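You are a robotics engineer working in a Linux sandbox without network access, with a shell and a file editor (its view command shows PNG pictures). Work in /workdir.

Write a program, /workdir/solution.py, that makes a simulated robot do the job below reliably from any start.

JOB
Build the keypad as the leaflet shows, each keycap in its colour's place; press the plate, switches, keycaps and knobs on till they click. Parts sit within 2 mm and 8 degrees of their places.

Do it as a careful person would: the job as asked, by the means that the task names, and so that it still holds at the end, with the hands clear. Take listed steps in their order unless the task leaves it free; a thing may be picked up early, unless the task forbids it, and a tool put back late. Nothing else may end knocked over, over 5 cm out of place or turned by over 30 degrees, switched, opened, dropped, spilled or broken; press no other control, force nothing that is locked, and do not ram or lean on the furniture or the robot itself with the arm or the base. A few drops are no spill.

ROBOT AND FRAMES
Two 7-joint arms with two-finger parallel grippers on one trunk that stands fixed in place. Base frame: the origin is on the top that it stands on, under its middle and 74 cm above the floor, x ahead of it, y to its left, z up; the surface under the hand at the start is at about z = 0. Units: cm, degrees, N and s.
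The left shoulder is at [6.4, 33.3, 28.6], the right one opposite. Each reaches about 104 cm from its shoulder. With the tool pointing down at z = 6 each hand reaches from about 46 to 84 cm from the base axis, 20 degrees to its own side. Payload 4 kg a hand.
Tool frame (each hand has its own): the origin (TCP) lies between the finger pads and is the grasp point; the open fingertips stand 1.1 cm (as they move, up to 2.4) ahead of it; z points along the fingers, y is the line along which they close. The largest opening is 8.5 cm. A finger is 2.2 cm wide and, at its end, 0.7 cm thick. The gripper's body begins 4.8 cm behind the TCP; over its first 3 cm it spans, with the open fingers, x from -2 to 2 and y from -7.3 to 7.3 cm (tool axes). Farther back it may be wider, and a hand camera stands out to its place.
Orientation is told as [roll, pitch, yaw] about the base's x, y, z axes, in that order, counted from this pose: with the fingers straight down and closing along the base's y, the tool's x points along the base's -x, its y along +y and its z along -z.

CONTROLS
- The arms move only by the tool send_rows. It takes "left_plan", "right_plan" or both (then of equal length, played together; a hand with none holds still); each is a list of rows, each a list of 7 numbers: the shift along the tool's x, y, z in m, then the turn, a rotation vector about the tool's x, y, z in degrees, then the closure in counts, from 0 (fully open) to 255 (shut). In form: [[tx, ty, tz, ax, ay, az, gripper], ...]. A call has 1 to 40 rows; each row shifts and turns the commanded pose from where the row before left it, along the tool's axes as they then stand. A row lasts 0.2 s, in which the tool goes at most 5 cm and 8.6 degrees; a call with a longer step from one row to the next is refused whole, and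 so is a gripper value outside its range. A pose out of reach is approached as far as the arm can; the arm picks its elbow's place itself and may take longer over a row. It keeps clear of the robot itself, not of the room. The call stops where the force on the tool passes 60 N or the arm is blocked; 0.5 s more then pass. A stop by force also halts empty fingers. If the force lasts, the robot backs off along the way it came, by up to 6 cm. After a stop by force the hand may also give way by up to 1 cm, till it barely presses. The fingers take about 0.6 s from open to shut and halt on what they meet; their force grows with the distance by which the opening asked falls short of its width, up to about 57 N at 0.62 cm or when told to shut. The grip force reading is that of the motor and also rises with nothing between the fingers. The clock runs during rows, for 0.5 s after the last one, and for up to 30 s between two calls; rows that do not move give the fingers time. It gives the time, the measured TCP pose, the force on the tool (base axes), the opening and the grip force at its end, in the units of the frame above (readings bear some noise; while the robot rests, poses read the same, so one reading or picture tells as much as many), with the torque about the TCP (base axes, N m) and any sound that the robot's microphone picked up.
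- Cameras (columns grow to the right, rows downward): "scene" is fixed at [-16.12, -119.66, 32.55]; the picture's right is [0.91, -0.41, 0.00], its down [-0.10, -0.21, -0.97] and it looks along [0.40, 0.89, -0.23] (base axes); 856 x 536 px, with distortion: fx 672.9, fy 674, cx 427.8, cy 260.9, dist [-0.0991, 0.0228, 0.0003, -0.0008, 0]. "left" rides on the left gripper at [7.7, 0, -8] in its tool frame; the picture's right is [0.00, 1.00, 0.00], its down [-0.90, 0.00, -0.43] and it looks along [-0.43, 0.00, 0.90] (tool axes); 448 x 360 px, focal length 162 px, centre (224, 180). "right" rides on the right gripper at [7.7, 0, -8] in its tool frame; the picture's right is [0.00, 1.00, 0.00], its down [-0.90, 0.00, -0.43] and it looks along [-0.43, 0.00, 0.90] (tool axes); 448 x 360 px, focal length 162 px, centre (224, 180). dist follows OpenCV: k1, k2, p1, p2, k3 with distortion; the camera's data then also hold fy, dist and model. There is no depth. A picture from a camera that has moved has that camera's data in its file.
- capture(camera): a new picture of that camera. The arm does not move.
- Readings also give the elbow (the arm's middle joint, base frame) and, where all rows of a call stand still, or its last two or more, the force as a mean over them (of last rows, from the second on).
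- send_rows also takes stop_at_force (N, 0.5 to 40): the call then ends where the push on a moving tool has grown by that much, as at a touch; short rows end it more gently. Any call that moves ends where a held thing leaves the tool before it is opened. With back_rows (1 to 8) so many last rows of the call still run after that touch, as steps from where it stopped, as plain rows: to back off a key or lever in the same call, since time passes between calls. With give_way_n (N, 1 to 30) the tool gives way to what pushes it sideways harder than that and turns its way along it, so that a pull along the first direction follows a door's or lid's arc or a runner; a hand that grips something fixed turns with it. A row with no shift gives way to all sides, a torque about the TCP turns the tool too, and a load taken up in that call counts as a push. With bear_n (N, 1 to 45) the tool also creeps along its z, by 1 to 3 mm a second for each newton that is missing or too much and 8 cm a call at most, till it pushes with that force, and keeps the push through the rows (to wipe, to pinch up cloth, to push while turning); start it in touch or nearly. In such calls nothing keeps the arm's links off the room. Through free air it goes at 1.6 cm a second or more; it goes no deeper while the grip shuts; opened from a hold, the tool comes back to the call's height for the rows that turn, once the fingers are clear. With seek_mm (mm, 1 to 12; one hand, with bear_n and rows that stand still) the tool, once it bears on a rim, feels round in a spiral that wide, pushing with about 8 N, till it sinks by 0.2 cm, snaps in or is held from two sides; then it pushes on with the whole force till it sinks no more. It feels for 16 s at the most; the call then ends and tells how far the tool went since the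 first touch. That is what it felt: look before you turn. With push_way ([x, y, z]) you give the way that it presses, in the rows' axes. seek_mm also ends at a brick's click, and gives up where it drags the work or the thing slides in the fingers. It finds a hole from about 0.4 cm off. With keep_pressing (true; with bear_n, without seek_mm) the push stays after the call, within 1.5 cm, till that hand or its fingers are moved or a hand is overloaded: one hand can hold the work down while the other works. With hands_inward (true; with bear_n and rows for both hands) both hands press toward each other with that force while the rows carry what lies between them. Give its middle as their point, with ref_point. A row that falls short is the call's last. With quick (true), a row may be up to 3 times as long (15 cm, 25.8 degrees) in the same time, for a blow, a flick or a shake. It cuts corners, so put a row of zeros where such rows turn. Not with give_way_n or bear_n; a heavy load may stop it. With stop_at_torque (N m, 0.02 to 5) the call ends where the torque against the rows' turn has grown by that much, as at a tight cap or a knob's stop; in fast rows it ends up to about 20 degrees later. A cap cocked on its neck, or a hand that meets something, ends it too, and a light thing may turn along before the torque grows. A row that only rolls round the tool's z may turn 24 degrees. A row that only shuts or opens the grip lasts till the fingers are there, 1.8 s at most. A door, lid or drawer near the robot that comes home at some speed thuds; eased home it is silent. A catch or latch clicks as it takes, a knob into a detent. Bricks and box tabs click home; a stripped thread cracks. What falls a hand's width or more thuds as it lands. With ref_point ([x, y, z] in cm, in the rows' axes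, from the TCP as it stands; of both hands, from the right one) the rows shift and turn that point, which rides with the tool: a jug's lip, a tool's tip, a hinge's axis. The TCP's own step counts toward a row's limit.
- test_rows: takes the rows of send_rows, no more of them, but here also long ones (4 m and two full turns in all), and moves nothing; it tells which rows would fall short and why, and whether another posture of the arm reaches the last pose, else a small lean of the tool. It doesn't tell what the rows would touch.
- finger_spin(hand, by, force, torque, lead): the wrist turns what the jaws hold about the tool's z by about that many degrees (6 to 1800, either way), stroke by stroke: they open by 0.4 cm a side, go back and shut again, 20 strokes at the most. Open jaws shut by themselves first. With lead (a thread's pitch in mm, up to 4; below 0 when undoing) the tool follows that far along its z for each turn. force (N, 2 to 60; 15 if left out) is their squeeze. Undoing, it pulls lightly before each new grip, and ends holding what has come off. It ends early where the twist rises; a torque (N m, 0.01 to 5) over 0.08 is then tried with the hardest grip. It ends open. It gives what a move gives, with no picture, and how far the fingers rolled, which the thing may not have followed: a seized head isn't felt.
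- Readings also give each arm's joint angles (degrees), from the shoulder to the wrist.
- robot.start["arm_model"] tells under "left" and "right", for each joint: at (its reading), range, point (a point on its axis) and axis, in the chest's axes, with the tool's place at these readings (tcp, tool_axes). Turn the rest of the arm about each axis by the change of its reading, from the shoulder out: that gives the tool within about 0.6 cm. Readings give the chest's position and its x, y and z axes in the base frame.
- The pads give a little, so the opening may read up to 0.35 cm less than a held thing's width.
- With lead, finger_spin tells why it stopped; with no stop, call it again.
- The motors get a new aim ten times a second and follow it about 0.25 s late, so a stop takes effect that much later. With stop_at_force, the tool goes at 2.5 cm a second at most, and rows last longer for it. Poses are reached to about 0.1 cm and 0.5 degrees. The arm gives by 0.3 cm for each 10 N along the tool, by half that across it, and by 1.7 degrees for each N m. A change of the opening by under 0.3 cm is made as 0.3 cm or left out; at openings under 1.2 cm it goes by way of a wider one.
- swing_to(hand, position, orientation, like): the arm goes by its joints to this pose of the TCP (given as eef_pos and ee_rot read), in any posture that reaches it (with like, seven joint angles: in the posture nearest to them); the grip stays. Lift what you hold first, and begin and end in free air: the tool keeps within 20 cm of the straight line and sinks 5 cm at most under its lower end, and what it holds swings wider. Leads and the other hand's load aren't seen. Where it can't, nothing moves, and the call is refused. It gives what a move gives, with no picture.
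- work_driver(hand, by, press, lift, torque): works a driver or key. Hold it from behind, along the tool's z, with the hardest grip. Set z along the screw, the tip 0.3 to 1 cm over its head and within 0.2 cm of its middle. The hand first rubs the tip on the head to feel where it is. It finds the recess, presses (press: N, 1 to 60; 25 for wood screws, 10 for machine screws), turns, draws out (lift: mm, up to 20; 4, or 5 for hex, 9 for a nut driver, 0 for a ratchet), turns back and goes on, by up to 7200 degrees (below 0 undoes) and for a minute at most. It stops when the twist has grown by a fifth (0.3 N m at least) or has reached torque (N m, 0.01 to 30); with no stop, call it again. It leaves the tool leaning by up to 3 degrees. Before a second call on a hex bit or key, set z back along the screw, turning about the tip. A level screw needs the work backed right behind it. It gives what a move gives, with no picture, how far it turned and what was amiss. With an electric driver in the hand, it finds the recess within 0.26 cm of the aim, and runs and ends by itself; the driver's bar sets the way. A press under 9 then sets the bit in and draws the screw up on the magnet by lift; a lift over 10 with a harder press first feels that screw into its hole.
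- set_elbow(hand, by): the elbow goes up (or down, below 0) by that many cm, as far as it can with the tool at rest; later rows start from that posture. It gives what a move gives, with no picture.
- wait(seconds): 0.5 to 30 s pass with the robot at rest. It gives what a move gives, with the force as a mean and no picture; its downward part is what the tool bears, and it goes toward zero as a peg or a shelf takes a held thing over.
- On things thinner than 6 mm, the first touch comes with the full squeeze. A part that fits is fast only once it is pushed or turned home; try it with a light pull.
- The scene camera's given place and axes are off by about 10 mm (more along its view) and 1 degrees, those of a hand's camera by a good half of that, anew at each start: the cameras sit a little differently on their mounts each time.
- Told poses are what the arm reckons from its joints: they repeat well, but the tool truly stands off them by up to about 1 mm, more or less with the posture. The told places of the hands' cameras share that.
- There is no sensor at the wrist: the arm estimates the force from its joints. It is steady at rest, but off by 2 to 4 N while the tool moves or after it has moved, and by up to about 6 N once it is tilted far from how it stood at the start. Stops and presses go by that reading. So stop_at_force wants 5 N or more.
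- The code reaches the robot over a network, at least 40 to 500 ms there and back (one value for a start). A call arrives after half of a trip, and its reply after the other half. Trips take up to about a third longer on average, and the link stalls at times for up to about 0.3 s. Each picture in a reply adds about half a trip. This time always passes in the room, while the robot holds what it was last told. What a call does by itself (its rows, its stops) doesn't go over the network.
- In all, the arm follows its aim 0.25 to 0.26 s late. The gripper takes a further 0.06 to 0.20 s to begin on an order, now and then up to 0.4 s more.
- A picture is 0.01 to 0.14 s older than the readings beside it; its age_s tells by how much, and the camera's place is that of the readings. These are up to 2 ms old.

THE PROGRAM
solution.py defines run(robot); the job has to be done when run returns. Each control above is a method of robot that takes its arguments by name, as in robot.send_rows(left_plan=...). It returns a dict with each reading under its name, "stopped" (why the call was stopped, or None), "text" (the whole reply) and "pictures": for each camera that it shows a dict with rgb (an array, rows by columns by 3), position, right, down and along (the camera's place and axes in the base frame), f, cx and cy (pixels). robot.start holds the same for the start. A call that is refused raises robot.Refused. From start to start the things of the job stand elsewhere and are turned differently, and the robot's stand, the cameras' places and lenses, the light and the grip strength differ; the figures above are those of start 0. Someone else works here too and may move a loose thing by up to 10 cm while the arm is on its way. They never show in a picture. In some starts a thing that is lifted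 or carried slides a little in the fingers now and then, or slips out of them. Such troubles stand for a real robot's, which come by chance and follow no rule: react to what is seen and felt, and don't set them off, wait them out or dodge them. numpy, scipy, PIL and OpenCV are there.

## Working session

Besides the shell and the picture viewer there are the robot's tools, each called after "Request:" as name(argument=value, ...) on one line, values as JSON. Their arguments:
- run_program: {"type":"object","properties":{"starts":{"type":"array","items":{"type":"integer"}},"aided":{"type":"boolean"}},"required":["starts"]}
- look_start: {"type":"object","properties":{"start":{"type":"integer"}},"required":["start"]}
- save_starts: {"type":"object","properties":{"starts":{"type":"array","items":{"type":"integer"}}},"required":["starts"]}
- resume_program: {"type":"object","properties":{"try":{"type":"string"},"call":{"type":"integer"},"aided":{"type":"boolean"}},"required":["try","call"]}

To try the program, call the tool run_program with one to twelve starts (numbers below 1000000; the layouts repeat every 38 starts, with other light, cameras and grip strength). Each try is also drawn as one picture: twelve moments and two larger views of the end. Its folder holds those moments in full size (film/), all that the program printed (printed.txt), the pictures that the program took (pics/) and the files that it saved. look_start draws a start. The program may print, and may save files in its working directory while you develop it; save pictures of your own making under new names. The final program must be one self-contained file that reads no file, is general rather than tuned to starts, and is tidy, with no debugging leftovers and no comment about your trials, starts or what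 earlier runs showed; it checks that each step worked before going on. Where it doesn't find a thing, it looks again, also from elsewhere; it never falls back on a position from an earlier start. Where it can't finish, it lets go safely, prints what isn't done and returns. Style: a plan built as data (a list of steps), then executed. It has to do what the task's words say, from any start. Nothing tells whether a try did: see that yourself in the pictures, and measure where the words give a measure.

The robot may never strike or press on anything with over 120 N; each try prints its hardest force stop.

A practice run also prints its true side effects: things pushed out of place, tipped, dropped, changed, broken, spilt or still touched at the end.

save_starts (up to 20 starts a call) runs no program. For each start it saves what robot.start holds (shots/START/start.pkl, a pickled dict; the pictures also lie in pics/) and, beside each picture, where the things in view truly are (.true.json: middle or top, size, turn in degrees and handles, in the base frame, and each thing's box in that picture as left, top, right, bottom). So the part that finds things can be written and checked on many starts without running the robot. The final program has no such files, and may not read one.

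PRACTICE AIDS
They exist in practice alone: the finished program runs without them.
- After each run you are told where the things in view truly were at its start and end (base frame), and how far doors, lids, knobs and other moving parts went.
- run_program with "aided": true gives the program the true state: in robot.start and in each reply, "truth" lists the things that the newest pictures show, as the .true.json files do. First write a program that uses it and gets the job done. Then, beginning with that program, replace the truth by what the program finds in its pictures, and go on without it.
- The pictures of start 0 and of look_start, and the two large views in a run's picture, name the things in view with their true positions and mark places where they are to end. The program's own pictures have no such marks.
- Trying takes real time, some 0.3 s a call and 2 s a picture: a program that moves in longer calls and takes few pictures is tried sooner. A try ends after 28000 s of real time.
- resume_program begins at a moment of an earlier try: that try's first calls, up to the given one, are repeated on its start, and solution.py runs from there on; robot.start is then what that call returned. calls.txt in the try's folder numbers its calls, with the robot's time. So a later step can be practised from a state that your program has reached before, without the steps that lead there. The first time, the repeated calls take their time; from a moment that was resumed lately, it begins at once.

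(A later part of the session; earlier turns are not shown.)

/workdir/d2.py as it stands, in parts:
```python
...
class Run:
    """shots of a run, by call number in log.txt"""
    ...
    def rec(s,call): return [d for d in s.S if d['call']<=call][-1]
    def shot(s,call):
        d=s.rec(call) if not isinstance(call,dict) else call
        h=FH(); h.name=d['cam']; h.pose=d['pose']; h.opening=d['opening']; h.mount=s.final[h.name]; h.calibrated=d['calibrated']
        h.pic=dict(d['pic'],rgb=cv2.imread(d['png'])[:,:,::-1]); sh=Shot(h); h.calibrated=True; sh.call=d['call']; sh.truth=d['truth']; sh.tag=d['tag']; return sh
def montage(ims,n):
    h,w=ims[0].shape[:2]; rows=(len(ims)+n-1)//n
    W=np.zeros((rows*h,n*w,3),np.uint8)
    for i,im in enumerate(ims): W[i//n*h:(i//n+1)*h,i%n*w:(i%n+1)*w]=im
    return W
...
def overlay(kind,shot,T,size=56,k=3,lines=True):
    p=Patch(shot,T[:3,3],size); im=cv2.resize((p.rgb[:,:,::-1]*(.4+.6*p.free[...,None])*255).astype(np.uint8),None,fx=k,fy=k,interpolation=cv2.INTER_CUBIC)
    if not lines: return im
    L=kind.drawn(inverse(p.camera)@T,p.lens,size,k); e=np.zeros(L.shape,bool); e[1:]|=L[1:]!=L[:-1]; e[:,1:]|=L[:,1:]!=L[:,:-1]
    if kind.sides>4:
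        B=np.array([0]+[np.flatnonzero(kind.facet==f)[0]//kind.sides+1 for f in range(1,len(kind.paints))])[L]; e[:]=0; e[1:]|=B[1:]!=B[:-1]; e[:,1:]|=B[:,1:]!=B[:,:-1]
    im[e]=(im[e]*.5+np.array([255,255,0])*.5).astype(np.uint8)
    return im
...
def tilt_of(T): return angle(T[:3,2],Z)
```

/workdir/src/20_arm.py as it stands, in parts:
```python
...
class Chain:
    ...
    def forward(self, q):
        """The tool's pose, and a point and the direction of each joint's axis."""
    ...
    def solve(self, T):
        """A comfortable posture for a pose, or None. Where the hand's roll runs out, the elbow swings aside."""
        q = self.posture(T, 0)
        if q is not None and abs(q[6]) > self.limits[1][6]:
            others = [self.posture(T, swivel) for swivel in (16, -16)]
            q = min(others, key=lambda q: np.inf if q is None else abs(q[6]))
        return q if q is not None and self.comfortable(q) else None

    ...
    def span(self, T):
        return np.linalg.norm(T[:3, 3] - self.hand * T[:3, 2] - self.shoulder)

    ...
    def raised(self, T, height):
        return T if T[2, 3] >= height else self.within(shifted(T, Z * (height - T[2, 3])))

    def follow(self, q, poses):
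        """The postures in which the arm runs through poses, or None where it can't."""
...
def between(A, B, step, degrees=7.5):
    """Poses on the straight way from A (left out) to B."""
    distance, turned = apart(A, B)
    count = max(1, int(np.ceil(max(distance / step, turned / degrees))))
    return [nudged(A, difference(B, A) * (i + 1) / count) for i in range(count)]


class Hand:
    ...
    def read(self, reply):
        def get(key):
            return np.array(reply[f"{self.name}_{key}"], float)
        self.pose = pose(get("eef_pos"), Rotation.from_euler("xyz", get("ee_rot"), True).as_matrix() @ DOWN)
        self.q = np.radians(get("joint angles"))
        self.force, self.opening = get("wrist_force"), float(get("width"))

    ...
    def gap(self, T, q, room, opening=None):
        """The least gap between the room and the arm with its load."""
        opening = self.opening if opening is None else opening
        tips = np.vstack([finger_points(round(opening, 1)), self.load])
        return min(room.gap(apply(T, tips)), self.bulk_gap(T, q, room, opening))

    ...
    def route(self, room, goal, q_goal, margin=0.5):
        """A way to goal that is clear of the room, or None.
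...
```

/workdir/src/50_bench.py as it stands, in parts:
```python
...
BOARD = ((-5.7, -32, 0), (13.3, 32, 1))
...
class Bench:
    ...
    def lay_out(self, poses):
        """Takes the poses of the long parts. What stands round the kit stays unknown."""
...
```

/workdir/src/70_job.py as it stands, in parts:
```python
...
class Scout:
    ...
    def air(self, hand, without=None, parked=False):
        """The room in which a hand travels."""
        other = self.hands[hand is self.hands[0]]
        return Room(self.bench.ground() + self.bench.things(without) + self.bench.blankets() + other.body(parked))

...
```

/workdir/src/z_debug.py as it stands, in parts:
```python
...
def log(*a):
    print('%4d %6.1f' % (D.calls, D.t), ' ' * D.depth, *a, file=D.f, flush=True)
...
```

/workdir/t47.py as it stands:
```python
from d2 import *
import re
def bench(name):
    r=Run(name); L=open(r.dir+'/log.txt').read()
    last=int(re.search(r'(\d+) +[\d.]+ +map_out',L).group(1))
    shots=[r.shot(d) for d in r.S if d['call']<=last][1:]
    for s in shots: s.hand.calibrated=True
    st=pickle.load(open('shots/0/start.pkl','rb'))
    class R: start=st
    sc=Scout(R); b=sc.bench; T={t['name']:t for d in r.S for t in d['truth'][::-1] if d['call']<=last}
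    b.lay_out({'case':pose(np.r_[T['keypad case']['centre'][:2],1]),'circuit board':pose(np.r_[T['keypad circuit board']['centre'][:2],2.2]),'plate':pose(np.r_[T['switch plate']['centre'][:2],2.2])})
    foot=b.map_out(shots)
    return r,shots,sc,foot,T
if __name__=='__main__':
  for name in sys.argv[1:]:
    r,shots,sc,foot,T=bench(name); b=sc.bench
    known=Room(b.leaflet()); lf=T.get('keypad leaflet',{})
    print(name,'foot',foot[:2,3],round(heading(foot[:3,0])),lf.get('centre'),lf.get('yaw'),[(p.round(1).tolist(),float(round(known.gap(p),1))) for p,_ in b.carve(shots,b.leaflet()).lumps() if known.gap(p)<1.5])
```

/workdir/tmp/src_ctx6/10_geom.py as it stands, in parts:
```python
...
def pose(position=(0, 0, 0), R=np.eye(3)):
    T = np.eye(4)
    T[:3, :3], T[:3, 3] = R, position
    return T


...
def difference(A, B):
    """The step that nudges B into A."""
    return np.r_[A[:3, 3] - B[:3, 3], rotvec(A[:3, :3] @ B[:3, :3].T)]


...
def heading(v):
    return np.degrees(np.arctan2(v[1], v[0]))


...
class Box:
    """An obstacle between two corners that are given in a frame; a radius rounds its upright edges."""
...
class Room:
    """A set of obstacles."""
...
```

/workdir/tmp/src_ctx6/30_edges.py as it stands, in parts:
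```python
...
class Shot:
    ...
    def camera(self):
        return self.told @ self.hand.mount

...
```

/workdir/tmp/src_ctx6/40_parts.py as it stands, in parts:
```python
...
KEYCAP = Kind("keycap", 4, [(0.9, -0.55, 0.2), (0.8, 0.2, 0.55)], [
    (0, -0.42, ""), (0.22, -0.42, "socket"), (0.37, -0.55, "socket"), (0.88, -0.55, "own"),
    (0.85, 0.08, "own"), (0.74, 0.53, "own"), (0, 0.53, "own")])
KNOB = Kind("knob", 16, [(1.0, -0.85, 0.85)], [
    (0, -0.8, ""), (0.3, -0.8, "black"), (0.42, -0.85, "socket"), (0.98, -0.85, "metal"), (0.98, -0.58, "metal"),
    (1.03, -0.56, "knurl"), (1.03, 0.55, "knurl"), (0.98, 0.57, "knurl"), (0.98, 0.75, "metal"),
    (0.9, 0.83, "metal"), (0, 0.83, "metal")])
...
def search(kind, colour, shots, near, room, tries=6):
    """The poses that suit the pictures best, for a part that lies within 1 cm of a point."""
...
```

```bash
cd /workdir && for e in "021_start1 664" "023_start11 671" "023_start13 268" "026_start11 166" "026_start13 298" "026_start18 355"; do set -- $e; echo "== $e"; ./lg $1 $(($2-14)) $(($2+34)) 175 | grep "take left\|take right\|left the tool; \|inspect = \|take = \|search_round\|lay_down" | grep -v TROUBLE | sed 's/the commanded pose is now the measured one//' | head -8; done
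```

```text
== 021_start1 664
 653 1270.8 inspect = True right [29.67 -76.76 0.55] t0 y9 err [-0.03 0.04 -0.06] t0 y-80.0 
 653 1270.8 take right open 2.9 [29.6 -76.34 2.7 ] y-81 l10 s0 -> [21.73 -48.72 6.23] y90 l10 s0 SEAT
 661 1291.4 take = opening 1.80 
 664 1298.7 ! send_rows stopped in row 7 (right hand): the held thing left the tool; 
 675 1312.8 search_round search [27.32 -51.87 0.55]
 685 1323.6 inspect = False right [27.32 -51.87 0.55] t0 y-81 err [1.62 1.63 -1.66] t102 y156.0 (7s)
 689 1331.8 inspect = True right [25.69 -53.43 2.08] t102 y9 err [-0.01 0.08 -0.12] t102 y156.0 
 689 1331.8 take right open 2.9 [26.67 -54.26 4.53] y-85 l-12 s19 -> [31.41 -57.69 3.63] y90 l60 s0 release 30 rest 0
== 023_start11 671
 661 1374.6 take = opening 1.80 
 667 1401.7 lay_down [22.66 -76.29 0.55]
 671 1415.7 ! send_rows stopped in row 6 (right hand): the held thing left the tool; 
 683 1436.7 search_round search [22.75 -76.22 0.55]
 693 1451.2 inspect = False right [22.75 -76.22 0.55] t0 y-123 err [-4.25 -0.02 -0.06] t0 y70.0 (10s)
 699 1461.2 inspect = True right [18.49 -76.66 0.9 ] t113 y-167 err [0.09 0.03 0. ] t113 y103.0 
 699 1461.2 take right open 2.9 [18.42 -76.23 2.77] y103 l-13 s-1 -> [29.46 -57.63 3.36] y90 l60 s0 release 40 rest 0
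== 023_start13 268
 256 612.9 inspect = True right [14.87 -44.29 0.92] t0 y1 err [0.07 0.01 0.02] t0 y92.0 
 256 612.9 take right open 2.6 [15.29 -44.28 3.24] y-179 l30 s0 -> [21.89 -42.42 5.29] y90 l30 s0 SEAT
 265 630.0 take = opening 1.55 
 268 649.4 ! send_rows stopped in row 40 (right hand): the held thing left the tool; 
 278 668.2 search_round search [19.8 -40.71 0.92]
 288 683.6 inspect = False right [19.8 -40.71 0.92] t0 y-179 err [-2. -0.81 -2.08] t0 y180.0 (14s)
 293 701.9 inspect = True right [14.65 -28.01 0.74] t113 y-40 err [0.05 -0.01 0.04] t118 y-134.0 
 293 701.9 take right open 2.6 [14.74 -27.73 3.68] y48 l-32 s2 -> [29.14 -19.93 4.6 ] y90 l-9 s-0 release 136 rest 136
== 026_start11 166
 154 325.6 inspect = True right [17.55 -8.8 0.92] t0 y141 err [0.05 -0. 0.02] t0 y52.0 
 154 325.6 take left open 2.6 [17.48 -8.9 3.13] y51 l10 s0 -> [21.71 -37.6 5.18] y-90 l10 s0 SEAT
 164 349.9 take = opening 1.56 
 166 355.0 ! swing_to stopped (left hand): the held thing left the tool;  heard: thud
 176 367.7 inspect = True left [33.68 -9.77 0.8 ] t31 y-100 err [0.08 0.03 -0. ] t31 y-100.0 
 176 367.7 take left* open 2.7 [33.78 -9.39 2.79] y-105 l-0 s-0 -> [31.94 -17.88 3.89] y90 l-0 s-0 release 31 rest 31
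 187 397.7 take = opening 1.56 
 187 397.7 lay_down [31.94 -17.48 1.9 ]
== 026_start13 298
 293 632.8 take = opening 1.55 
 298 652.5 ! swing_to stopped (right hand): the held thing left the tool; 
 300 654.6 lay_down [14.99 -44.3 0.92]
 316 692.5 inspect = True right [14.93 -43.9 0.81] t29 y-84 err [0.03 -0. 0.01] t31 y99.0 
 316 692.5 take right* open 2.8 [15.45 -43.9 2.78] y-0 l-30 s-0 -> [18.62 -60.05 3.88] y-90 l-30 s-0 release 29 rest 29
 324 721.5 take = opening 1.61 
 324 721.5 lay_down [18.62 -59.53 1.91]
== 026_start18 355
 349 739.8 take = opening 1.56 
 355 758.6 ! send_rows stopped in row 4 (right hand): the held thing left the tool; 
 357 761.1 lay_down [24.31 -58.87 1.92]
 374 801.0 search_round search [24.31 -58.87 1.92]
 384 821.5 inspect = False right [24.31 -58.87 1.92] t0 y-107 err [2.51 -10.57 -1.48] t32 y80.0 (14s)
```

```bash
cd /workdir && ./lg 026_start11 300 481 210 | awk '/=== switch at -5.2/{p=1} p' | head -40; echo; ./lg 026_start14 400 520 230 | awk '/=== blue/{p=1} p' | head -24
```

```text
 394 742.4 fit =========== switch at -5.2
 403 756.2 search_round search [32.32 -17.17 1.78]
 414 771.4 take_stock = kn[28 -12 1] blue[28 -50 3] red[23 -76 24] sw[13 -42 115] kn[28 -72 1] orange[27 -76 3] purple[35 -74 2] green[15 -77 179] yellow[17 -68 3] kn[14 -40 35] purple?[21 -6 0] (6s)
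 414 771.4 inspect = False left [32.32 -17.17 1.78] t74 y3 err [10.72 20.63 -1.21] t0 y-90.0 (13s)
 418 784.2 inspect = True left [13.19 -41.83 0.74] t116 y-81 err [0.08 0.07 0.04] t118 y98.0 
 418 784.2 take right* open 2.6 [12.43 -43.14 2.75] y-120 l-35 s-0 -> [18.47 -59.5 3.85] y-90 l-35 s-0 release 116 rest 116
 424 812.8 measure = [13.19 -41.89 0.74] t116 y-79 err [0.09 0.01 0.04] t118 y98.0 | moved [0. -0.05 -0. 0.62 -0.42 1.51] | gains [4.9 0.5] 
 426 817.1 feel = False off [-0.03 0.02 0.04] F [-0.5 0.6 0.4] w 2.56 
 427 818.3 TROUBLE in take the fingers miss the switch 
 427 818.3 recover 
 439 837.3 search_round search [13.19 -41.89 0.74]
 450 858.7 take_stock = kn[28 -12 1] blue[28 -50 3] red[23 -76 24] kn[28 -72 1] orange[27 -76 3] purple[35 -74 2] green[15 -77 179] yellow[17 -68 3] kn[14 -40 35] yellow?[16 -65 0] kn[27 -14 1] 
 450 858.7 inspect = False right [13.19 -41.89 0.74] t116 y-79 err [-0.41 -2.09 0.04] t118 y101.0 (8s)
 450 858.7 detour = 3 
 459 886.4 inspect = True right [27.51 -12.16 1.85] t0 y-0 err [0.01 0.04 -0.06] t0 y49.0 
 465 895.9 inspect = True right [27.49 -12.94 2.97] t73 y179 err [-0.01 -0.75 1.07] t0 y49.0 
 472 933.0 inspect = True right [13.68 -39.77 0.73] t113 y-78 err [0.08 0.03 0.03] t118 y101.0 
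 472 933.0 take left open 2.6 [13.95 -39.68 2.83] y11 l-22 s1 -> [27.45 -28.05 3.83] y90 l1 s-0 release 136 rest 136
 478 955.0 measure = [13.65 -39.75 0.73] t113 y-169 err [0.04 0.05 0.03] t118 y101.0 | moved [-0.04 0.02 0. 1.53 0.22 -1.43] | gains [4.4 1.3] 
 481 959.0 ! send_rows left hand out of reach, approached as far as the arm can: row 1 (row 1: joint 4 at its end (1 is at the shoulder); short by 0.4 cm and 1.0 degrees)
 481 959.0 TROUBLE in reach the left arm falls short 
 481 959.0 recover 
 481 959.0 route = NONE to [13.15 -45.75 7. ] y15 l-25 s14 
 481 959.0 TROUBLE in travel the left hand finds no free way 
 481 959.0 route = NONE to [14.72 -45.67 7. ] y30 l-25 s14 
 481 959.0 TROUBLE in travel the left hand finds no free way 
 481 959.0 route = NONE to [16.22 -45.19 7. ] y45 l-25 s14 
 481 959.0 TROUBLE in travel the left hand finds no free way 
 481 959.0 route = NONE to [14.18 -45.9 8.16] y15 l-25 s14 
 481 959.0 TROUBLE in travel the left hand finds no free way 
 481 959.0 route = NONE to [11.53 -47.91 9.08] y30 l-25 s14 
 481 959.0 TROUBLE in travel the left hand finds no free way 
 481 959.0 route = NONE to [15.75 -45.55 8.16] y30 l-25 s14 
 481 959.0 TROUBLE in travel the left hand finds no free way 
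 481 959.0 route = NONE to [29. 17. 26.] y90 l0 s0 
 481 959.0 TROUBLE in travel the left hand finds no free way 
 481 959.0 route = NONE to [29. 17. 26.] y90 l0 s0 
 481 959.0 TROUBLE in travel the left hand finds no free way 
 481 959.0 route = NONE to [29. 17. 26.] y90 l0 s0 
 481 959.0 TROUBLE in travel the left hand finds no free way 

 509 1086.7 fit =========== blue keycap at -1.1
 514 1097.0 route = NONE to [11.83 -82.76 7.02] y120 l-12 s0 
 514 1097.0 TROUBLE in travel the right hand finds no free way 
 514 1097.0 route = NONE to [10.21 -80.57 7.38] y15 l-25 s0 
 514 1097.0 TROUBLE in travel the right hand finds no free way 
 514 1097.0 route = NONE to [14.45 -81.71 7.38] y135 l-25 s0 
 514 1097.0 TROUBLE in travel the right hand finds no free way 
 514 1097.0 route = NONE to [9.24 -81.69 7.02] y15 l-12 s0 
 514 1097.0 TROUBLE in travel the right hand finds no free way 
 514 1097.0 route = NONE to [11.94 -81.29 7.38] y120 l-25 s0 
 514 1097.0 TROUBLE in travel the right hand finds no free way 
 514 1097.0 route = NONE to [8.14 -79.09 7.38] y-0 l-25 s0 
 514 1097.0 TROUBLE in travel the right hand finds no free way 
 514 1097.0 look = NO VIEW of [14.79 -71.97 0.59] 
 514 1097.0 route = NONE to [11.83 -82.76 7.02] y120 l-12 s0 
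 514 1097.0 TROUBLE in travel the right hand finds no free way 
 514 1097.0 route = NONE to [10.21 -80.57 7.38] y15 l-25 s0 
 514 1097.0 TROUBLE in travel the right hand finds no free way 
 514 1097.0 route = NONE to [14.45 -81.71 7.38] y135 l-25 s0 
 514 1097.0 TROUBLE in travel the right hand finds no free way 
 514 1097.0 route = NONE to [9.24 -81.69 7.02] y15 l-12 s0 
 514 1097.0 TROUBLE in travel the right hand finds no free way 
 514 1097.0 route = NONE to [11.94 -81.29 7.38] y120 l-25 s0 
 514 1097.0 TROUBLE in travel the right hand finds no free way 
```

```bash
cd /workdir && ./lg 026_start14 490 514 200 | grep -v "route = \|no free way" | head -12; tail -8 runs/026_start14/calls.txt; cat > t50.py <<'EOF'
from t47 import *
r,shots,sc,foot,T=bench('026_start14'); b=sc.bench; h=sc.hands[0]
d=r.S[-1]; P=d['pose']; print(d['cam'],d['call'],P[:3,3],heading(P[:3,0]),P[:3,2])
h.pose=h.aim=P; h.q=h.chain.solve(P); print(np.degrees(h.q), h.chain.span(P)); h.opening=8.5
room=sc.air(h,parked=True)
print('gap',h.gap(P,h.q,room))
for hh in (7.5,9,12,16,21,27):
    top=h.chain.raised(P,hh); rise=between(P,top,1.5); up=h.chain.follow(h.q,rise)
    print(hh,top[:3,3],up and np.array([h.gap(A,q,room) for A,q in zip(rise,up)]))
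EOF
./py t50.py
```

```text
 492 1060.1 measure = [15.74 -77.53 0.55] t1 y-4 err [-0.16 -0.03 -0.06] t0 y-5.0 | moved [-0.03 0.04 0. -0.71 0.49 0.37] | gains [4. 2.8] 
 494 1064.8 feel = False off [-0.04 -0.01 -0. ] F [-0.3 -0.9 1.2] w 2.81 
 496 1068.0 take = opening 1.80 
 499 1071.5 measure = [26.15 -42.04 6.03] t0 y90 err [-0.05 -0.14 -0.08] t1 y90.0 | moved [0. 0.02 -0.04 -0.42 0.05 0.09] | gains [1.8 2.3] 
 499 1071.5 sight_keypad = [21.69 -43.11 1.03] y0.07 match 1.00 
 502 1077.6 feel = True off [-0.01 -0.05 0.11] F [-0.2 -1.2 1.3] w 1.80 
 503 1079.5 bear = 10 {} tip [21.69 -41.59 4.24] F [-0.2 -1.1 9.9] w 1.80 
 504 1081.3 ! send_rows heard: snap
 504 1081.3 bear = 16 {} tip [21.68 -41.6 4.17] F [0.1 -0.8 16.3] w 1.80 
 505 1083.2 bear = 5.433333333333334 {} tip [21.68 -41.6 4.17] F [-0.1 -0.6 3.5] w 1.80 
 509 1086.7 sight_keypad = [21.65 -43.11 1.04] y-0.21 match 1.00 
 509 1086.7 measure = [21.66 -42.06 4.11] t2 y91 err [-0.04 -0.06 0. ] t0 y90.0 | moved [-0.03 0.01 -0. -2.35 0.52 0.43] | gains [3.8 2.6] 
507 1085.6 s send_rows
508 1086.7 s send_rows
509 1086.8 s capture
510 1088.7 s send_rows
511 1093.3 s swing_to
512 1095.5 s send_rows
513 1097.0 s send_rows
514 1097.2 s captureTraceback (most recent call last):
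  File "/workdir/t50.py", line 2, in <module>
    r,shots,sc,foot,T=bench('026_start14'); b=sc.bench; h=sc.hands[0]
                      ~~~~~^^^^^^^^^^^^^^^
  File "/workdir/t47.py", line 11, in bench
    b.lay_out({'case':pose(np.r_[T['keypad case']['centre'][:2],1]),'circuit board':pose(np.r_[T['keypad circuit board']['centre'][:2],2.2]),'plate':pose(np.r_[T['switch plate']['centre'][:2],2.2])})
                                 ~^^^^^^^^^^^^^^^
KeyError: 'keypad case'
```

```bash
cd /workdir && python3 - <<'EOF'
s=open('t47.py').read()
s=s.replace("""    b.lay_out({'case':pose(np.r_[T['keypad case']['centre'][:2],1]),'circuit board':pose(np.r_[T['keypad circuit board']['centre'][:2],2.2]),'plate':pose(np.r_[T['switch plate']['centre'][:2],2.2])})""","""    dy=5*(int(name.split('start')[1])%38==33)
    b.lay_out({'case':pose((21.7,-43+dy,1)),'circuit board':pose((31.3,-30.4+dy,2.2)),'plate':pose((31.3,-55.6+dy,2.2))})""")
open('t47.py','w').write(s)
EOF
./py t50.py
```

```text
right 514 [ 13.89 -75.35   6.42] 74.9 [-0.11 -0.41 -0.91]
[-69.55  31.66   0.   130.38 101.56  14.36  45.19] 32.27693273622106
gap 2.0
7.5 [ 13.89 -75.35   7.5 ] [2.]
9 [ 13.89 -75.35   9.  ] [2. 2.]
12 [ 13.89 -75.35  12.  ] [2. 2. 2. 2.]
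16 [ 13.89 -75.35  16.  ] [2. 2. 2. 2. 2. 2. 2.]
21 [ 13.89 -75.35  21.  ] [2. 2. 2. 2. 2. 2. 2. 2. 2. 2.]
27 [ 13.89 -75.35  27.  ] [2. 2. 2. 2. 2. 2. 2. 2. 2. 2. 2. 2. 2. 2.]
```

```bash
cd /workdir && cat > solution.py <<'EOF'
import pickle
def run(robot):
    s = robot.start
    print({k: s[k] for k in s if 'joint' in k or 'eef' in k or 'rot' in k})
    print(s['arm_model']['right']['range'])
EOF
```

```text
(no output)
```

Request:
resume_program(try="026_start14", call=513, aided=true)

```text
start 14: the program ran to its end; ended at 1096 s after 0 calls; force stops 0; side effects: none; picture: runs/027_start14/film.png
truly, at the start (base frame, cm): keypad circuit board middle [31.3, -30.4, 3.5], turned -90.0 degrees; switch plate middle [31.3, -55.6, 2.5], turned -90.0 degrees; key switch middle [20.1, -9.3, 0.9], turned 12.0 degrees; key switch middle [19.2, -29.3, 1.9], turned 18.0 degrees; key switch middle [30.2, -15.8, 1.9], turned -87.0 degrees; key switch middle [14.8, -30.3, 0.8], turned 84.0 degrees; key switch middle [26.5, -13.7, 1.9], turned 36.0 degrees; key switch middle [20.5, -13.5, 1.7], turned -130.0 degrees; square keycap middle [27.9, -61.6, 1.6], turned 137.0 degrees; square keycap middle [16.9, -53.5, 1.6], turned 51.0 degrees; square keycap middle [16.0, -77.7, 0.6], turned -8.0 degrees; square keycap middle [14.8, -71.9, 0.6], turned 105.0 degrees; square keycap middle [27.2, -53.6, 1.6], turned 17.0 degrees; square keycap middle [28.3, -42.6, 1.6], turned 147.0 degrees; encoder knob middle [35.4, -8.5, 0.9], turned 79.0 degrees; encoder knob middle [19.3, -63.3, 1.9], turned -83.0 degrees
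truly, at the end (base frame, cm): keypad circuit board middle [21.7, -43.1, 3.5], turned -90.0 degrees; switch plate middle [21.7, -43.1, 2.6], turned -90.0 degrees; key switch middle [21.7, -42.0, 3.0], turned -180.0 degrees; key switch middle [21.7, -39.9, 3.0], turned -90.0 degrees; square keycap middle [14.8, -71.9, 0.6], turned 105.0 degrees; square keycap middle [27.2, -53.6, 1.6], turned 17.0 degrees; square keycap middle [28.3, -42.6, 1.6], turned 147.0 degrees; encoder knob middle [35.4, -8.5, 0.9], turned 79.0 degrees; encoder knob middle [19.3, -63.3, 1.9], turned -83.0 degrees; address label middle [19.8, -85.5, 7.5], turned -90.0 degrees; label feeder middle [24.6, -85.5, 3.8], turned -90.0 degrees; badge tin middle [27.0, -3.0, 0.9], turned -100.0 degrees; keypad case middle [21.7, -43.1, 1.9], turned -90.0 degrees; dice pack middle [19.0, -3.0, 0.9], turned -86.0 degrees; keypad kit board middle [25.5, -43.0, 1.1], turned -90.0 degrees
{'left_eef_pos': [28.98, 16.96, 26.0], 'left_ee_rot': [-0.1, 0.1, -90.1], 'left_joint angles': [38.9, -0.4, 4.2, 116.2, 0.1, 64.3, -124.6], 'right_eef_pos': [13.88, -75.34, 6.44], 'right_ee_rot': [0.1, -24.8, -105.1], 'right_joint angles': [-39.4, 36.9, 41.7, 131.3, 77.9, -10.0, 65.7], "right joints allow a turn about the tool's z of": [360.0, -120.0]}
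[[-175.0, 175.0], [-126.0, 126.0], [-175.0, 175.0], [2.0, 145.0], [-175.0, 175.0], [-117.0, 117.0], [-175.0, 175.0]]
```

```bash
cd /workdir && cat > t50.py <<'EOF'
from t47 import *
r,shots,sc,foot,T=bench('026_start14'); b=sc.bench; h=sc.hands[0]
d=r.S[-1]; P=d['pose']
h.pose=h.aim=P; h.q=np.radians([-39.4, 36.9, 41.7, 131.3, 77.9, -10.0, 65.7]); h.opening=8.5
print(difference(h.chain.forward(h.q)[0],P))
room=sc.air(h,parked=True)
print('gap',h.gap(P,h.q,room))
for hh in (7.5,9,12,16,21,27):
    top=h.chain.raised(P,hh); rise=between(P,top,1.5); up=h.chain.follow(h.q,rise)
    print(hh,top[:3,3],up and np.degrees(up[-1]),up and np.array([h.gap(A,q,room) for A,q in zip(rise,up)]))
print(h.route(room,h.park,h.chain.solve(h.park)))
EOF
./py t50.py; grep -c "POSTURE OFF" runs/026*/log.txt; grep -h "POSTURE OFF" runs/026*/log.txt | sed 's/  */ /g' | cut -d' ' -f7- | head -30
```

```text
[-0.04  0.06 -0.02  0.    0.   -0.  ]
gap 2.0
7.5 [ 13.89 -75.35   7.5 ] [-42.64  33.43  36.57 130.95  85.74  -5.55  58.95] [2.]
9 [ 13.89 -75.35   9.  ] None None
12 [ 13.89 -75.35  12.  ] None None
16 [ 13.89 -75.35  16.  ] None None
21 [ 13.89 -75.35  21.  ] None None
27 [ 13.89 -75.35  27.  ] None None
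(array([[  0.24,   0.97,  -0.11,  13.89],
       [  0.88,  -0.26,  -0.41, -75.35],
       [ -0.42,   0.  ,  -0.91,   7.5 ],
       [  0.  ,   0.  ,   0.  ,   1.  ]]), [array([-1.35,  0.17, -0.  ,  1.82,  0.  ,  1.14,  1.35])])
runs/026_start10/log.txt:0
runs/026_start11/log.txt:1
runs/026_start12/log.txt:0
runs/026_start13/log.txt:0
runs/026_start14/log.txt:0
runs/026_start15/log.txt:1
runs/026_start17/log.txt:0
runs/026_start18/log.txt:1
runs/026_start2/log.txt:1
runs/026_start3/log.txt:1
runs/026_start8/log.txt:1
runs/026_start9/log.txt:1
OFF [-16. 1. -16. -1. 1. 0. -1.] 
OFF [-13. 0. -13. -0. 0. -0. -0.] 
OFF [-14. 1. -14. -0. -0. -0. 0.] 
OFF [-15. 0. -15. -0. -0. 0. 0.] 
OFF [-15. 1. -15. -1. 0. 0. -1.] 
OFF [-13. 1. -13. -1. 1. 0. -1.] 
OFF [-15. 0. -15. -0. -0. 0. 1.] 
```

```bash
cd /workdir && cat > t51.py <<'EOF'
import re,glob,sys,numpy as np
n=0
for f in sorted(sum([glob.glob('runs/%s*/log.txt'%a) for a in sys.argv[1:]],[])):
    for l in open(f):
        m=re.search(r'inspect = True (\w+) \[(.*?)\] t(\d+) y(\S+) TRUE err \[(.*?)\] t(\d+) y(\S+)',l)
        if m:
            n+=1; e=np.array(m.group(5).split(),float)
            if abs(int(m.group(3))-int(m.group(6)))>8 or np.abs(e).max()>.2: print(f[5:-8],re.sub(' +',' ',l.strip()).replace('inspect = True ',''))
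print(n)
EOF
./py t51.py 026 023; grep -h "TROUBLE" runs/026*/log.txt | sed 's/.*TROUBLE in //; s/gains.*//; s/match.*//' | sort | uniq -c | sort -rn | head -20
```

```text
023_start2 509 1149.9 right [ 29.77 -79.08 3.27] t85 y-90 TRUE err [ 14.78 -26.08 2.27] t90 y91.0
023_start2 662 1454.8 right [ 14.68 -53.25 2.67] t102 y-175 TRUE err [-0.32 -0.24 1.67] t90 y91.0
023_start6 744 1664.7 right [ 28.55 -75.93 2. ] t10 y144 TRUE err [0.05 1.07 1.1 ] t0 y82.0
023_start6 756 1686.7 right [ 28.62 -77.01 1.26] t34 y-163 TRUE err [ 0.12 -0.02 0.35] t0 y82.0
026_start11 92 232.4 left [ 21.69 -42.95 2.52] t1 y0 TRUE err [-0.01 0.07 0.32] t0 y-90.0
026_start11 465 895.9 right [ 27.49 -12.94 2.97] t73 y179 TRUE err [-0.01 -0.75 1.07] t0 y49.0
026_start14 464 995.3 right [ 15.82 -77.49 0.99] t28 y-5 TRUE err [-0.18 0.21 0.38] t0 y-8.0 (4s)
026_start15 168 359.4 left [ 20.27 -24.6 1.82] t35 y88 TRUE err [-0.23 0. 0.02] t31 y177.0
026_start15 204 412.6 left [ 24.43 -26.09 1.92] t0 y-1 TRUE err [-0.07 0.01 -0.28] t0 y-90.0
026_start15 668 1360.1 right [ 17.88 -76.11 1.66] t33 y7 TRUE err [-0.22 0.19 0.46] t32 y158.0
026_start18 638 1349.4 right [ 34.14 -77.31 0.89] t24 y18 TRUE err [0.13 0.19 0.28] t0 y-71.0
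026_start3 541 1082.1 right [ 23.59 -77.16 0.16] t26 y-12 TRUE err [ 6.39 -1.16 -0.85] t43 y70.0 (5s)
472
    715 travel the left hand finds no free way 
    624 travel the right hand finds no free way 
     21 advance the keycap isn't to be found 
     11 advance no hand gets at the switch 
     10 advance the switch isn't to be found 
      4 swing it slips out of the fingers 
      3 measure the keycap isn't where it should be 
      2 measure the switch isn't where it should be 
      2 insert the keycap doesn't go in 
      2 fit the switch at -5.2 can't be fitted 
      1 travel it slips out of the fingers 
      1 take the fingers miss the switch 
      1 take the fingers miss the keycap 
      1 take it slips out of the fingers 
      1 reach the left arm falls short 
      1 reach it slips out of the fingers 
      1 mount the circuit board doesn't sit right 
      1 measure the knob isn't where it should be 
      1 insert the left arm falls short 
      1 fit the orange keycap at -5.2 can't be fitted 
```

```bash
cd /workdir && for s in 3 8 11 14 15 17; do grep -B4 -A0 "TROUBLE in measure\|sit right" runs/026_start$s/log.txt | grep -v "let_go\|bear =\|! send\|^--" | sed "s/TRUE //; s/  */ /g; s/^/$s:/" | cut -c1-170; done
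```

```text
3: 534 1068.3 fit =========== red keycap at +1.1
3: 534 1068.3 inspect inspect keycap [ 23.64 -76.9 0.55]
3: 541 1082.1 inspect = True right [ 23.59 -77.16 0.16] t26 y-12 err [ 6.39 -1.16 -0.85] t43 y70.0 (5s)
3: 541 1082.1 take right* open 3.2 [ 23.59 -76.86 2.56] y-90 l0 s-0 -> [ 24.38 -71.36 4.51] y90 l0 s-0 release 26 rest 26
3: 546 1107.9 TROUBLE in measure the keycap isn't where it should be gains [ 0.3 -0.3]
8: 246 537.8 inspect = True left [ 36.14 -20.13 0.8 ] t34 y1 err [0.04 0.07 0. ] t31 y-2.0 
8: 246 537.8 inspect inspect switch [ 30.01 -30.49 1.79]
8: 254 561.6 inspect = True left [ 30.07 -30.33 1.8 ] t30 y1 err [-0.03 0.07 0. ] t31 y-91.0 
8: 254 561.6 take left open 2.6 [ 30.1 -31.27 3.93] y-89 l-5 s0 -> [ 21.73 -41.68 5.29] y-90 l25 s0 SEAT
8: 257 567.6 TROUBLE in measure the switch isn't where it should be gains [ 0.1 -2.5]
11: 83 224.3 feel = True off [ 0.02 -0.01 0.37] F [ 0. -0.5 1.5] w 4.40 
11: 87 227.7 measure = [ 21.67 -42.94 2.38] t1 y0 err [-0.03 0.04 0.18] t0 y-90.0 | moved [ 0. 0. 0.19 0.79 -0.15 0.06] | match 0.72 
11: 87 227.7 TROUBLE in mount the circuit board doesn't sit right 
11: 223 464.2 inspect inspect switch [ 31.94 -17.48 1.8 ]
11: 230 473.1 inspect = True left [ 32.32 -17.17 1.78] t74 y90 err [ 0.02 0.03 -0.01] t75 y90.0 
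11: 230 473.1 take left open 2.6 [ 33.07 -17.19 3.62] y0 l1 s-1 -> [ 31.94 -16.78 3.65] y-90 l44 s0 release 31 rest 31
11: 231 478.7 detour = 3 
11: 235 486.6 TROUBLE in measure the switch isn't where it should be gains [ 0.2 -2.5]
14: 467 1004.0 measure = [ 15.84 -77.67 0.99] t28 y-93 err [-0.16 0.03 0.38] t0 y-8.0 | moved [ 0.02 -0.18 -0.01 0.15 0.66 -1.58] | gains [0.9 2.2] 
14: 469 1008.8 feel = False off [ 0.02 0.07 -0.05] F [-0.4 0. 0.6] w 2.81 
14: 471 1011.7 take = opening 1.80 
14: 471 1011.7 aim_at_seat beside
14: 475 1022.7 TROUBLE in measure the keycap isn't where it should be gains [-1.1 1.9]
15: 659 1325.2 fit =========== knob at -8.2
15: 659 1325.2 inspect inspect knob [ 18.09 -76.27 1.33]
15: 668 1360.1 inspect = True right [ 17.88 -76.11 1.66] t33 y7 err [-0.22 0.19 0.46] t32 y158.0 
15: 668 1360.1 take right open 3.0 [ 17.93 -76.78 3.26] y-65 l-7 s-8 -> [ 21.77 -51.58 6.1 ] y90 l25 s0 SEAT
15: 671 1367.6 TROUBLE in measure the knob isn't where it should be gains [0.2 1.7]
17: 737 1731.8 measure = [ 14.85 -78.23 0.72] t6 y142 err [-0.05 0.07 0.11] t0 y-37.0 | moved [-0.06 0.05 -0. 0.14 2.03 -1.63] | gains [4.1 3. ] 
17: 739 1737.2 feel = False off [-0.07 0.04 0.01] F [ 0. -1.1 2.1] w 2.79 
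17: 741 1740.7 take = opening 1.80 
17: 741 1740.7 aim_at_seat beside
17: 745 1758.7 TROUBLE in measure the keycap isn't where it should be gains [ 1.4 -0.1]
```

```bash
cd /workdir && cat > t52.py <<'EOF'
from d2 import *
def room_for(st):
    K=pose((21.7,-43+5*(st%38==33),0)); return Room([Box(np.eye(4),(-100,-150,-10),(100,150,0)),Box(K,*BOARD)])
ims=[]
for name,call,kind,col,P in (('026_start14',464,KEYCAP,'red',(16,-77.7,.55)),('026_start18',638,KEYCAP,'orange',(34,-77.5,.55)),('026_start3',541,KEYCAP,'red',(23.6,-76.9,.55)),('026_start15',668,KNOB,None,(18.1,-76.3,1.3)),('023_start6',744,KNOB,None,(28.5,-77,.9))):
    r=Run(name); S=[r.shot(d) for d in r.S if d['call']<=call and d['tag']==r.rec(call)['tag']]; P=np.array(P)
    room=room_for(0); print(name,[(s.camera[:3,3]-P).round(0).tolist() for s in S])
    fits=search(kind,col,S[-2:],P,room)
    for f in fits[:4]: print('   ',f.pose[:3,3]-P,round(tilt_of(f.pose)),f.gains.round(1).ravel(),round(f.score,2))
    ims+=[overlay(kind,s,pose(P),lines=False) for s in S[-2:]]+[overlay(kind,s,fits[0].pose) for s in S[-2:]]
cv2.imwrite('tmp/a.png',montage(ims,8))
EOF
./py t52.py
```

```text
026_start14 [[-0.0, 9.0, 17.0], [7.0, -6.0, 11.0]]
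    [-0.21  0.07  0.19] 65 [ 2.2  2.9  1.2 -0.3] 3.06
    [-0.17  0.2   0.62] 28 [ 2.7  2.8  0.8 -0.3] 2.98
    [-0.14  0.28  0.82] 8 [ 2.4  2.7  0.6 -0.4] 2.65
    [-0.16  0.27  0.52] 166 [2.2 2.8 0.2 0.1] 2.59
026_start18 [[-0.0, 8.0, 16.0], [-7.0, -6.0, 11.0]]
    [0.15 0.17 0.51] 23 [ 2.6  2.9  0.2 -0.4] 2.63
    [0.04 0.34 0.53] 160 [ 2.   3.   0.4 -0.2] 2.63
    [0.09 0.26 0.6 ] 10 [ 2.4  2.9 -0.2 -0.4] 2.33
    [ 0.23 -0.19 -0.15] 104 [ 0.5  3.1 -0.  -0.3] 1.63
026_start3 [[-0.0, 8.0, 14.0], [-1.0, -8.0, 11.0]]
    [-0.02 -0.27 -0.39] 24 [ 2.9  3.  -0.5 -0.3] 2.59
    [-0.05 -0.27 -0.43] 11 [ 2.7  3.  -0.5 -0.3] 2.44
    [-0.04 -0.26 -0.11] 42 [ 1.7  2.6  0.6 -0.3] 2.32
    [-0.01 -0.24 -0.27] 140 [ 1.3  3.1  0.2 -0.2] 2.18
026_start15 [[-4.0, 6.0, 13.0], [3.0, -6.0, 10.0]]
    [-0.24  0.16  0.35] 33 [3.7 2.4 0.3 1.3] 3.84
    [-0.08  0.22  0.25] 144 [3.1 2.1 0.  1.4] 3.34
    [-0.28  0.06  0.26] 78 [0.8 2.3 0.2 1.9] 2.59
    [-0.31  0.06  0.33] 80 [ 0.9  2.1 -0.2  1.8] 2.3
023_start6 [[0.0, 7.0, 9.0], [-1.0, -8.0, 11.0]]
    [0.03 0.95 0.94] 11 [2.4 2.1 0.  2.5] 3.51
    [0.17 0.73 0.79] 16 [2.3 2.2 0.  2.3] 3.42
    [0.11 0.94 0.91] 14 [2.  2.  0.  2.5] 3.23
    [-0.01 -0.34  0.69] 76 [0.9 2.9 0.  2.1] 3.0
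```

View /workdir/tmp/a.png

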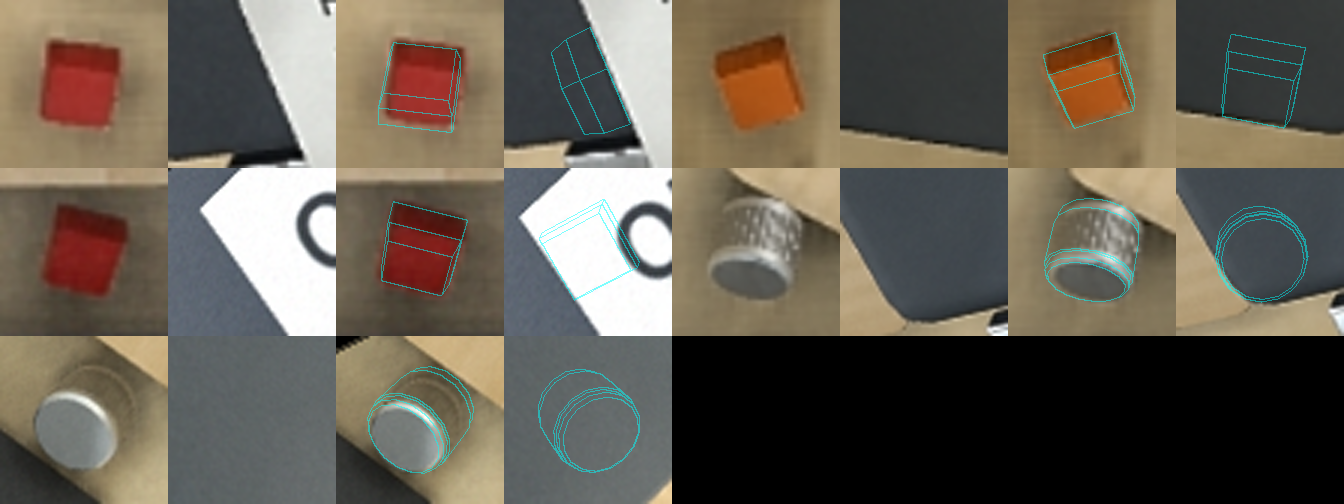

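```bash
cd /workdir && grep -n "tints" src/[0-9]*.py | grep -v "def tints" | cut -c1-150; grep -n "asked" src/[0-9]*.py src/z_debug.py | cut -c1-140
```

```text
src/30_edges.py:77:        self.tints, self.light = tints(self.rgb, self.free)
src/40_parts.py:112:        return (2 * sample(self.shot.tints, self.pixels) @ np.float32(suits) - 1) * self.free[..., None]
src/40_parts.py:132:        the pixels show, and the areas (cm2) in which it explains the picture's edges and its tints.
src/40_parts.py:174:    gains: np.ndarray           # for each picture: of edges, and of tints
src/50_bench.py:52:    wood, white, black, *hues = np.moveaxis(shot.tints, 2, 0)
src/50_bench.py:96:            image = shot.tints * (shot.free * (1 - outline_mask(shot, leaflet)))[..., None]
src/50_bench.py:180:        image = sample(shot.tints, shot.project(points)) * shot.sees(points)[..., None]
src/50_bench.py:244:    shares = np.mean([sample(shot.tints, shot.project(points)).mean(0)[-len(HUES):] for shot in shots], 0)
src/60_grasps.py:22:    asked: float            # the opening that is asked of the fingers
src/70_job.py:322:        hand.grip(move.hold.asked)
src/70_job.py:323:        if not move.hold.asked + 0.07 < hand.opening < max(move.opening - 0.3, move.hold.width + 0.3):
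src/70_job.py:447:            if self.held and hand.opening > move.hold.asked + 0.07:
src/70_job.py:456:            if hand.opening > self.held[1].hold.asked + 0.07:
```

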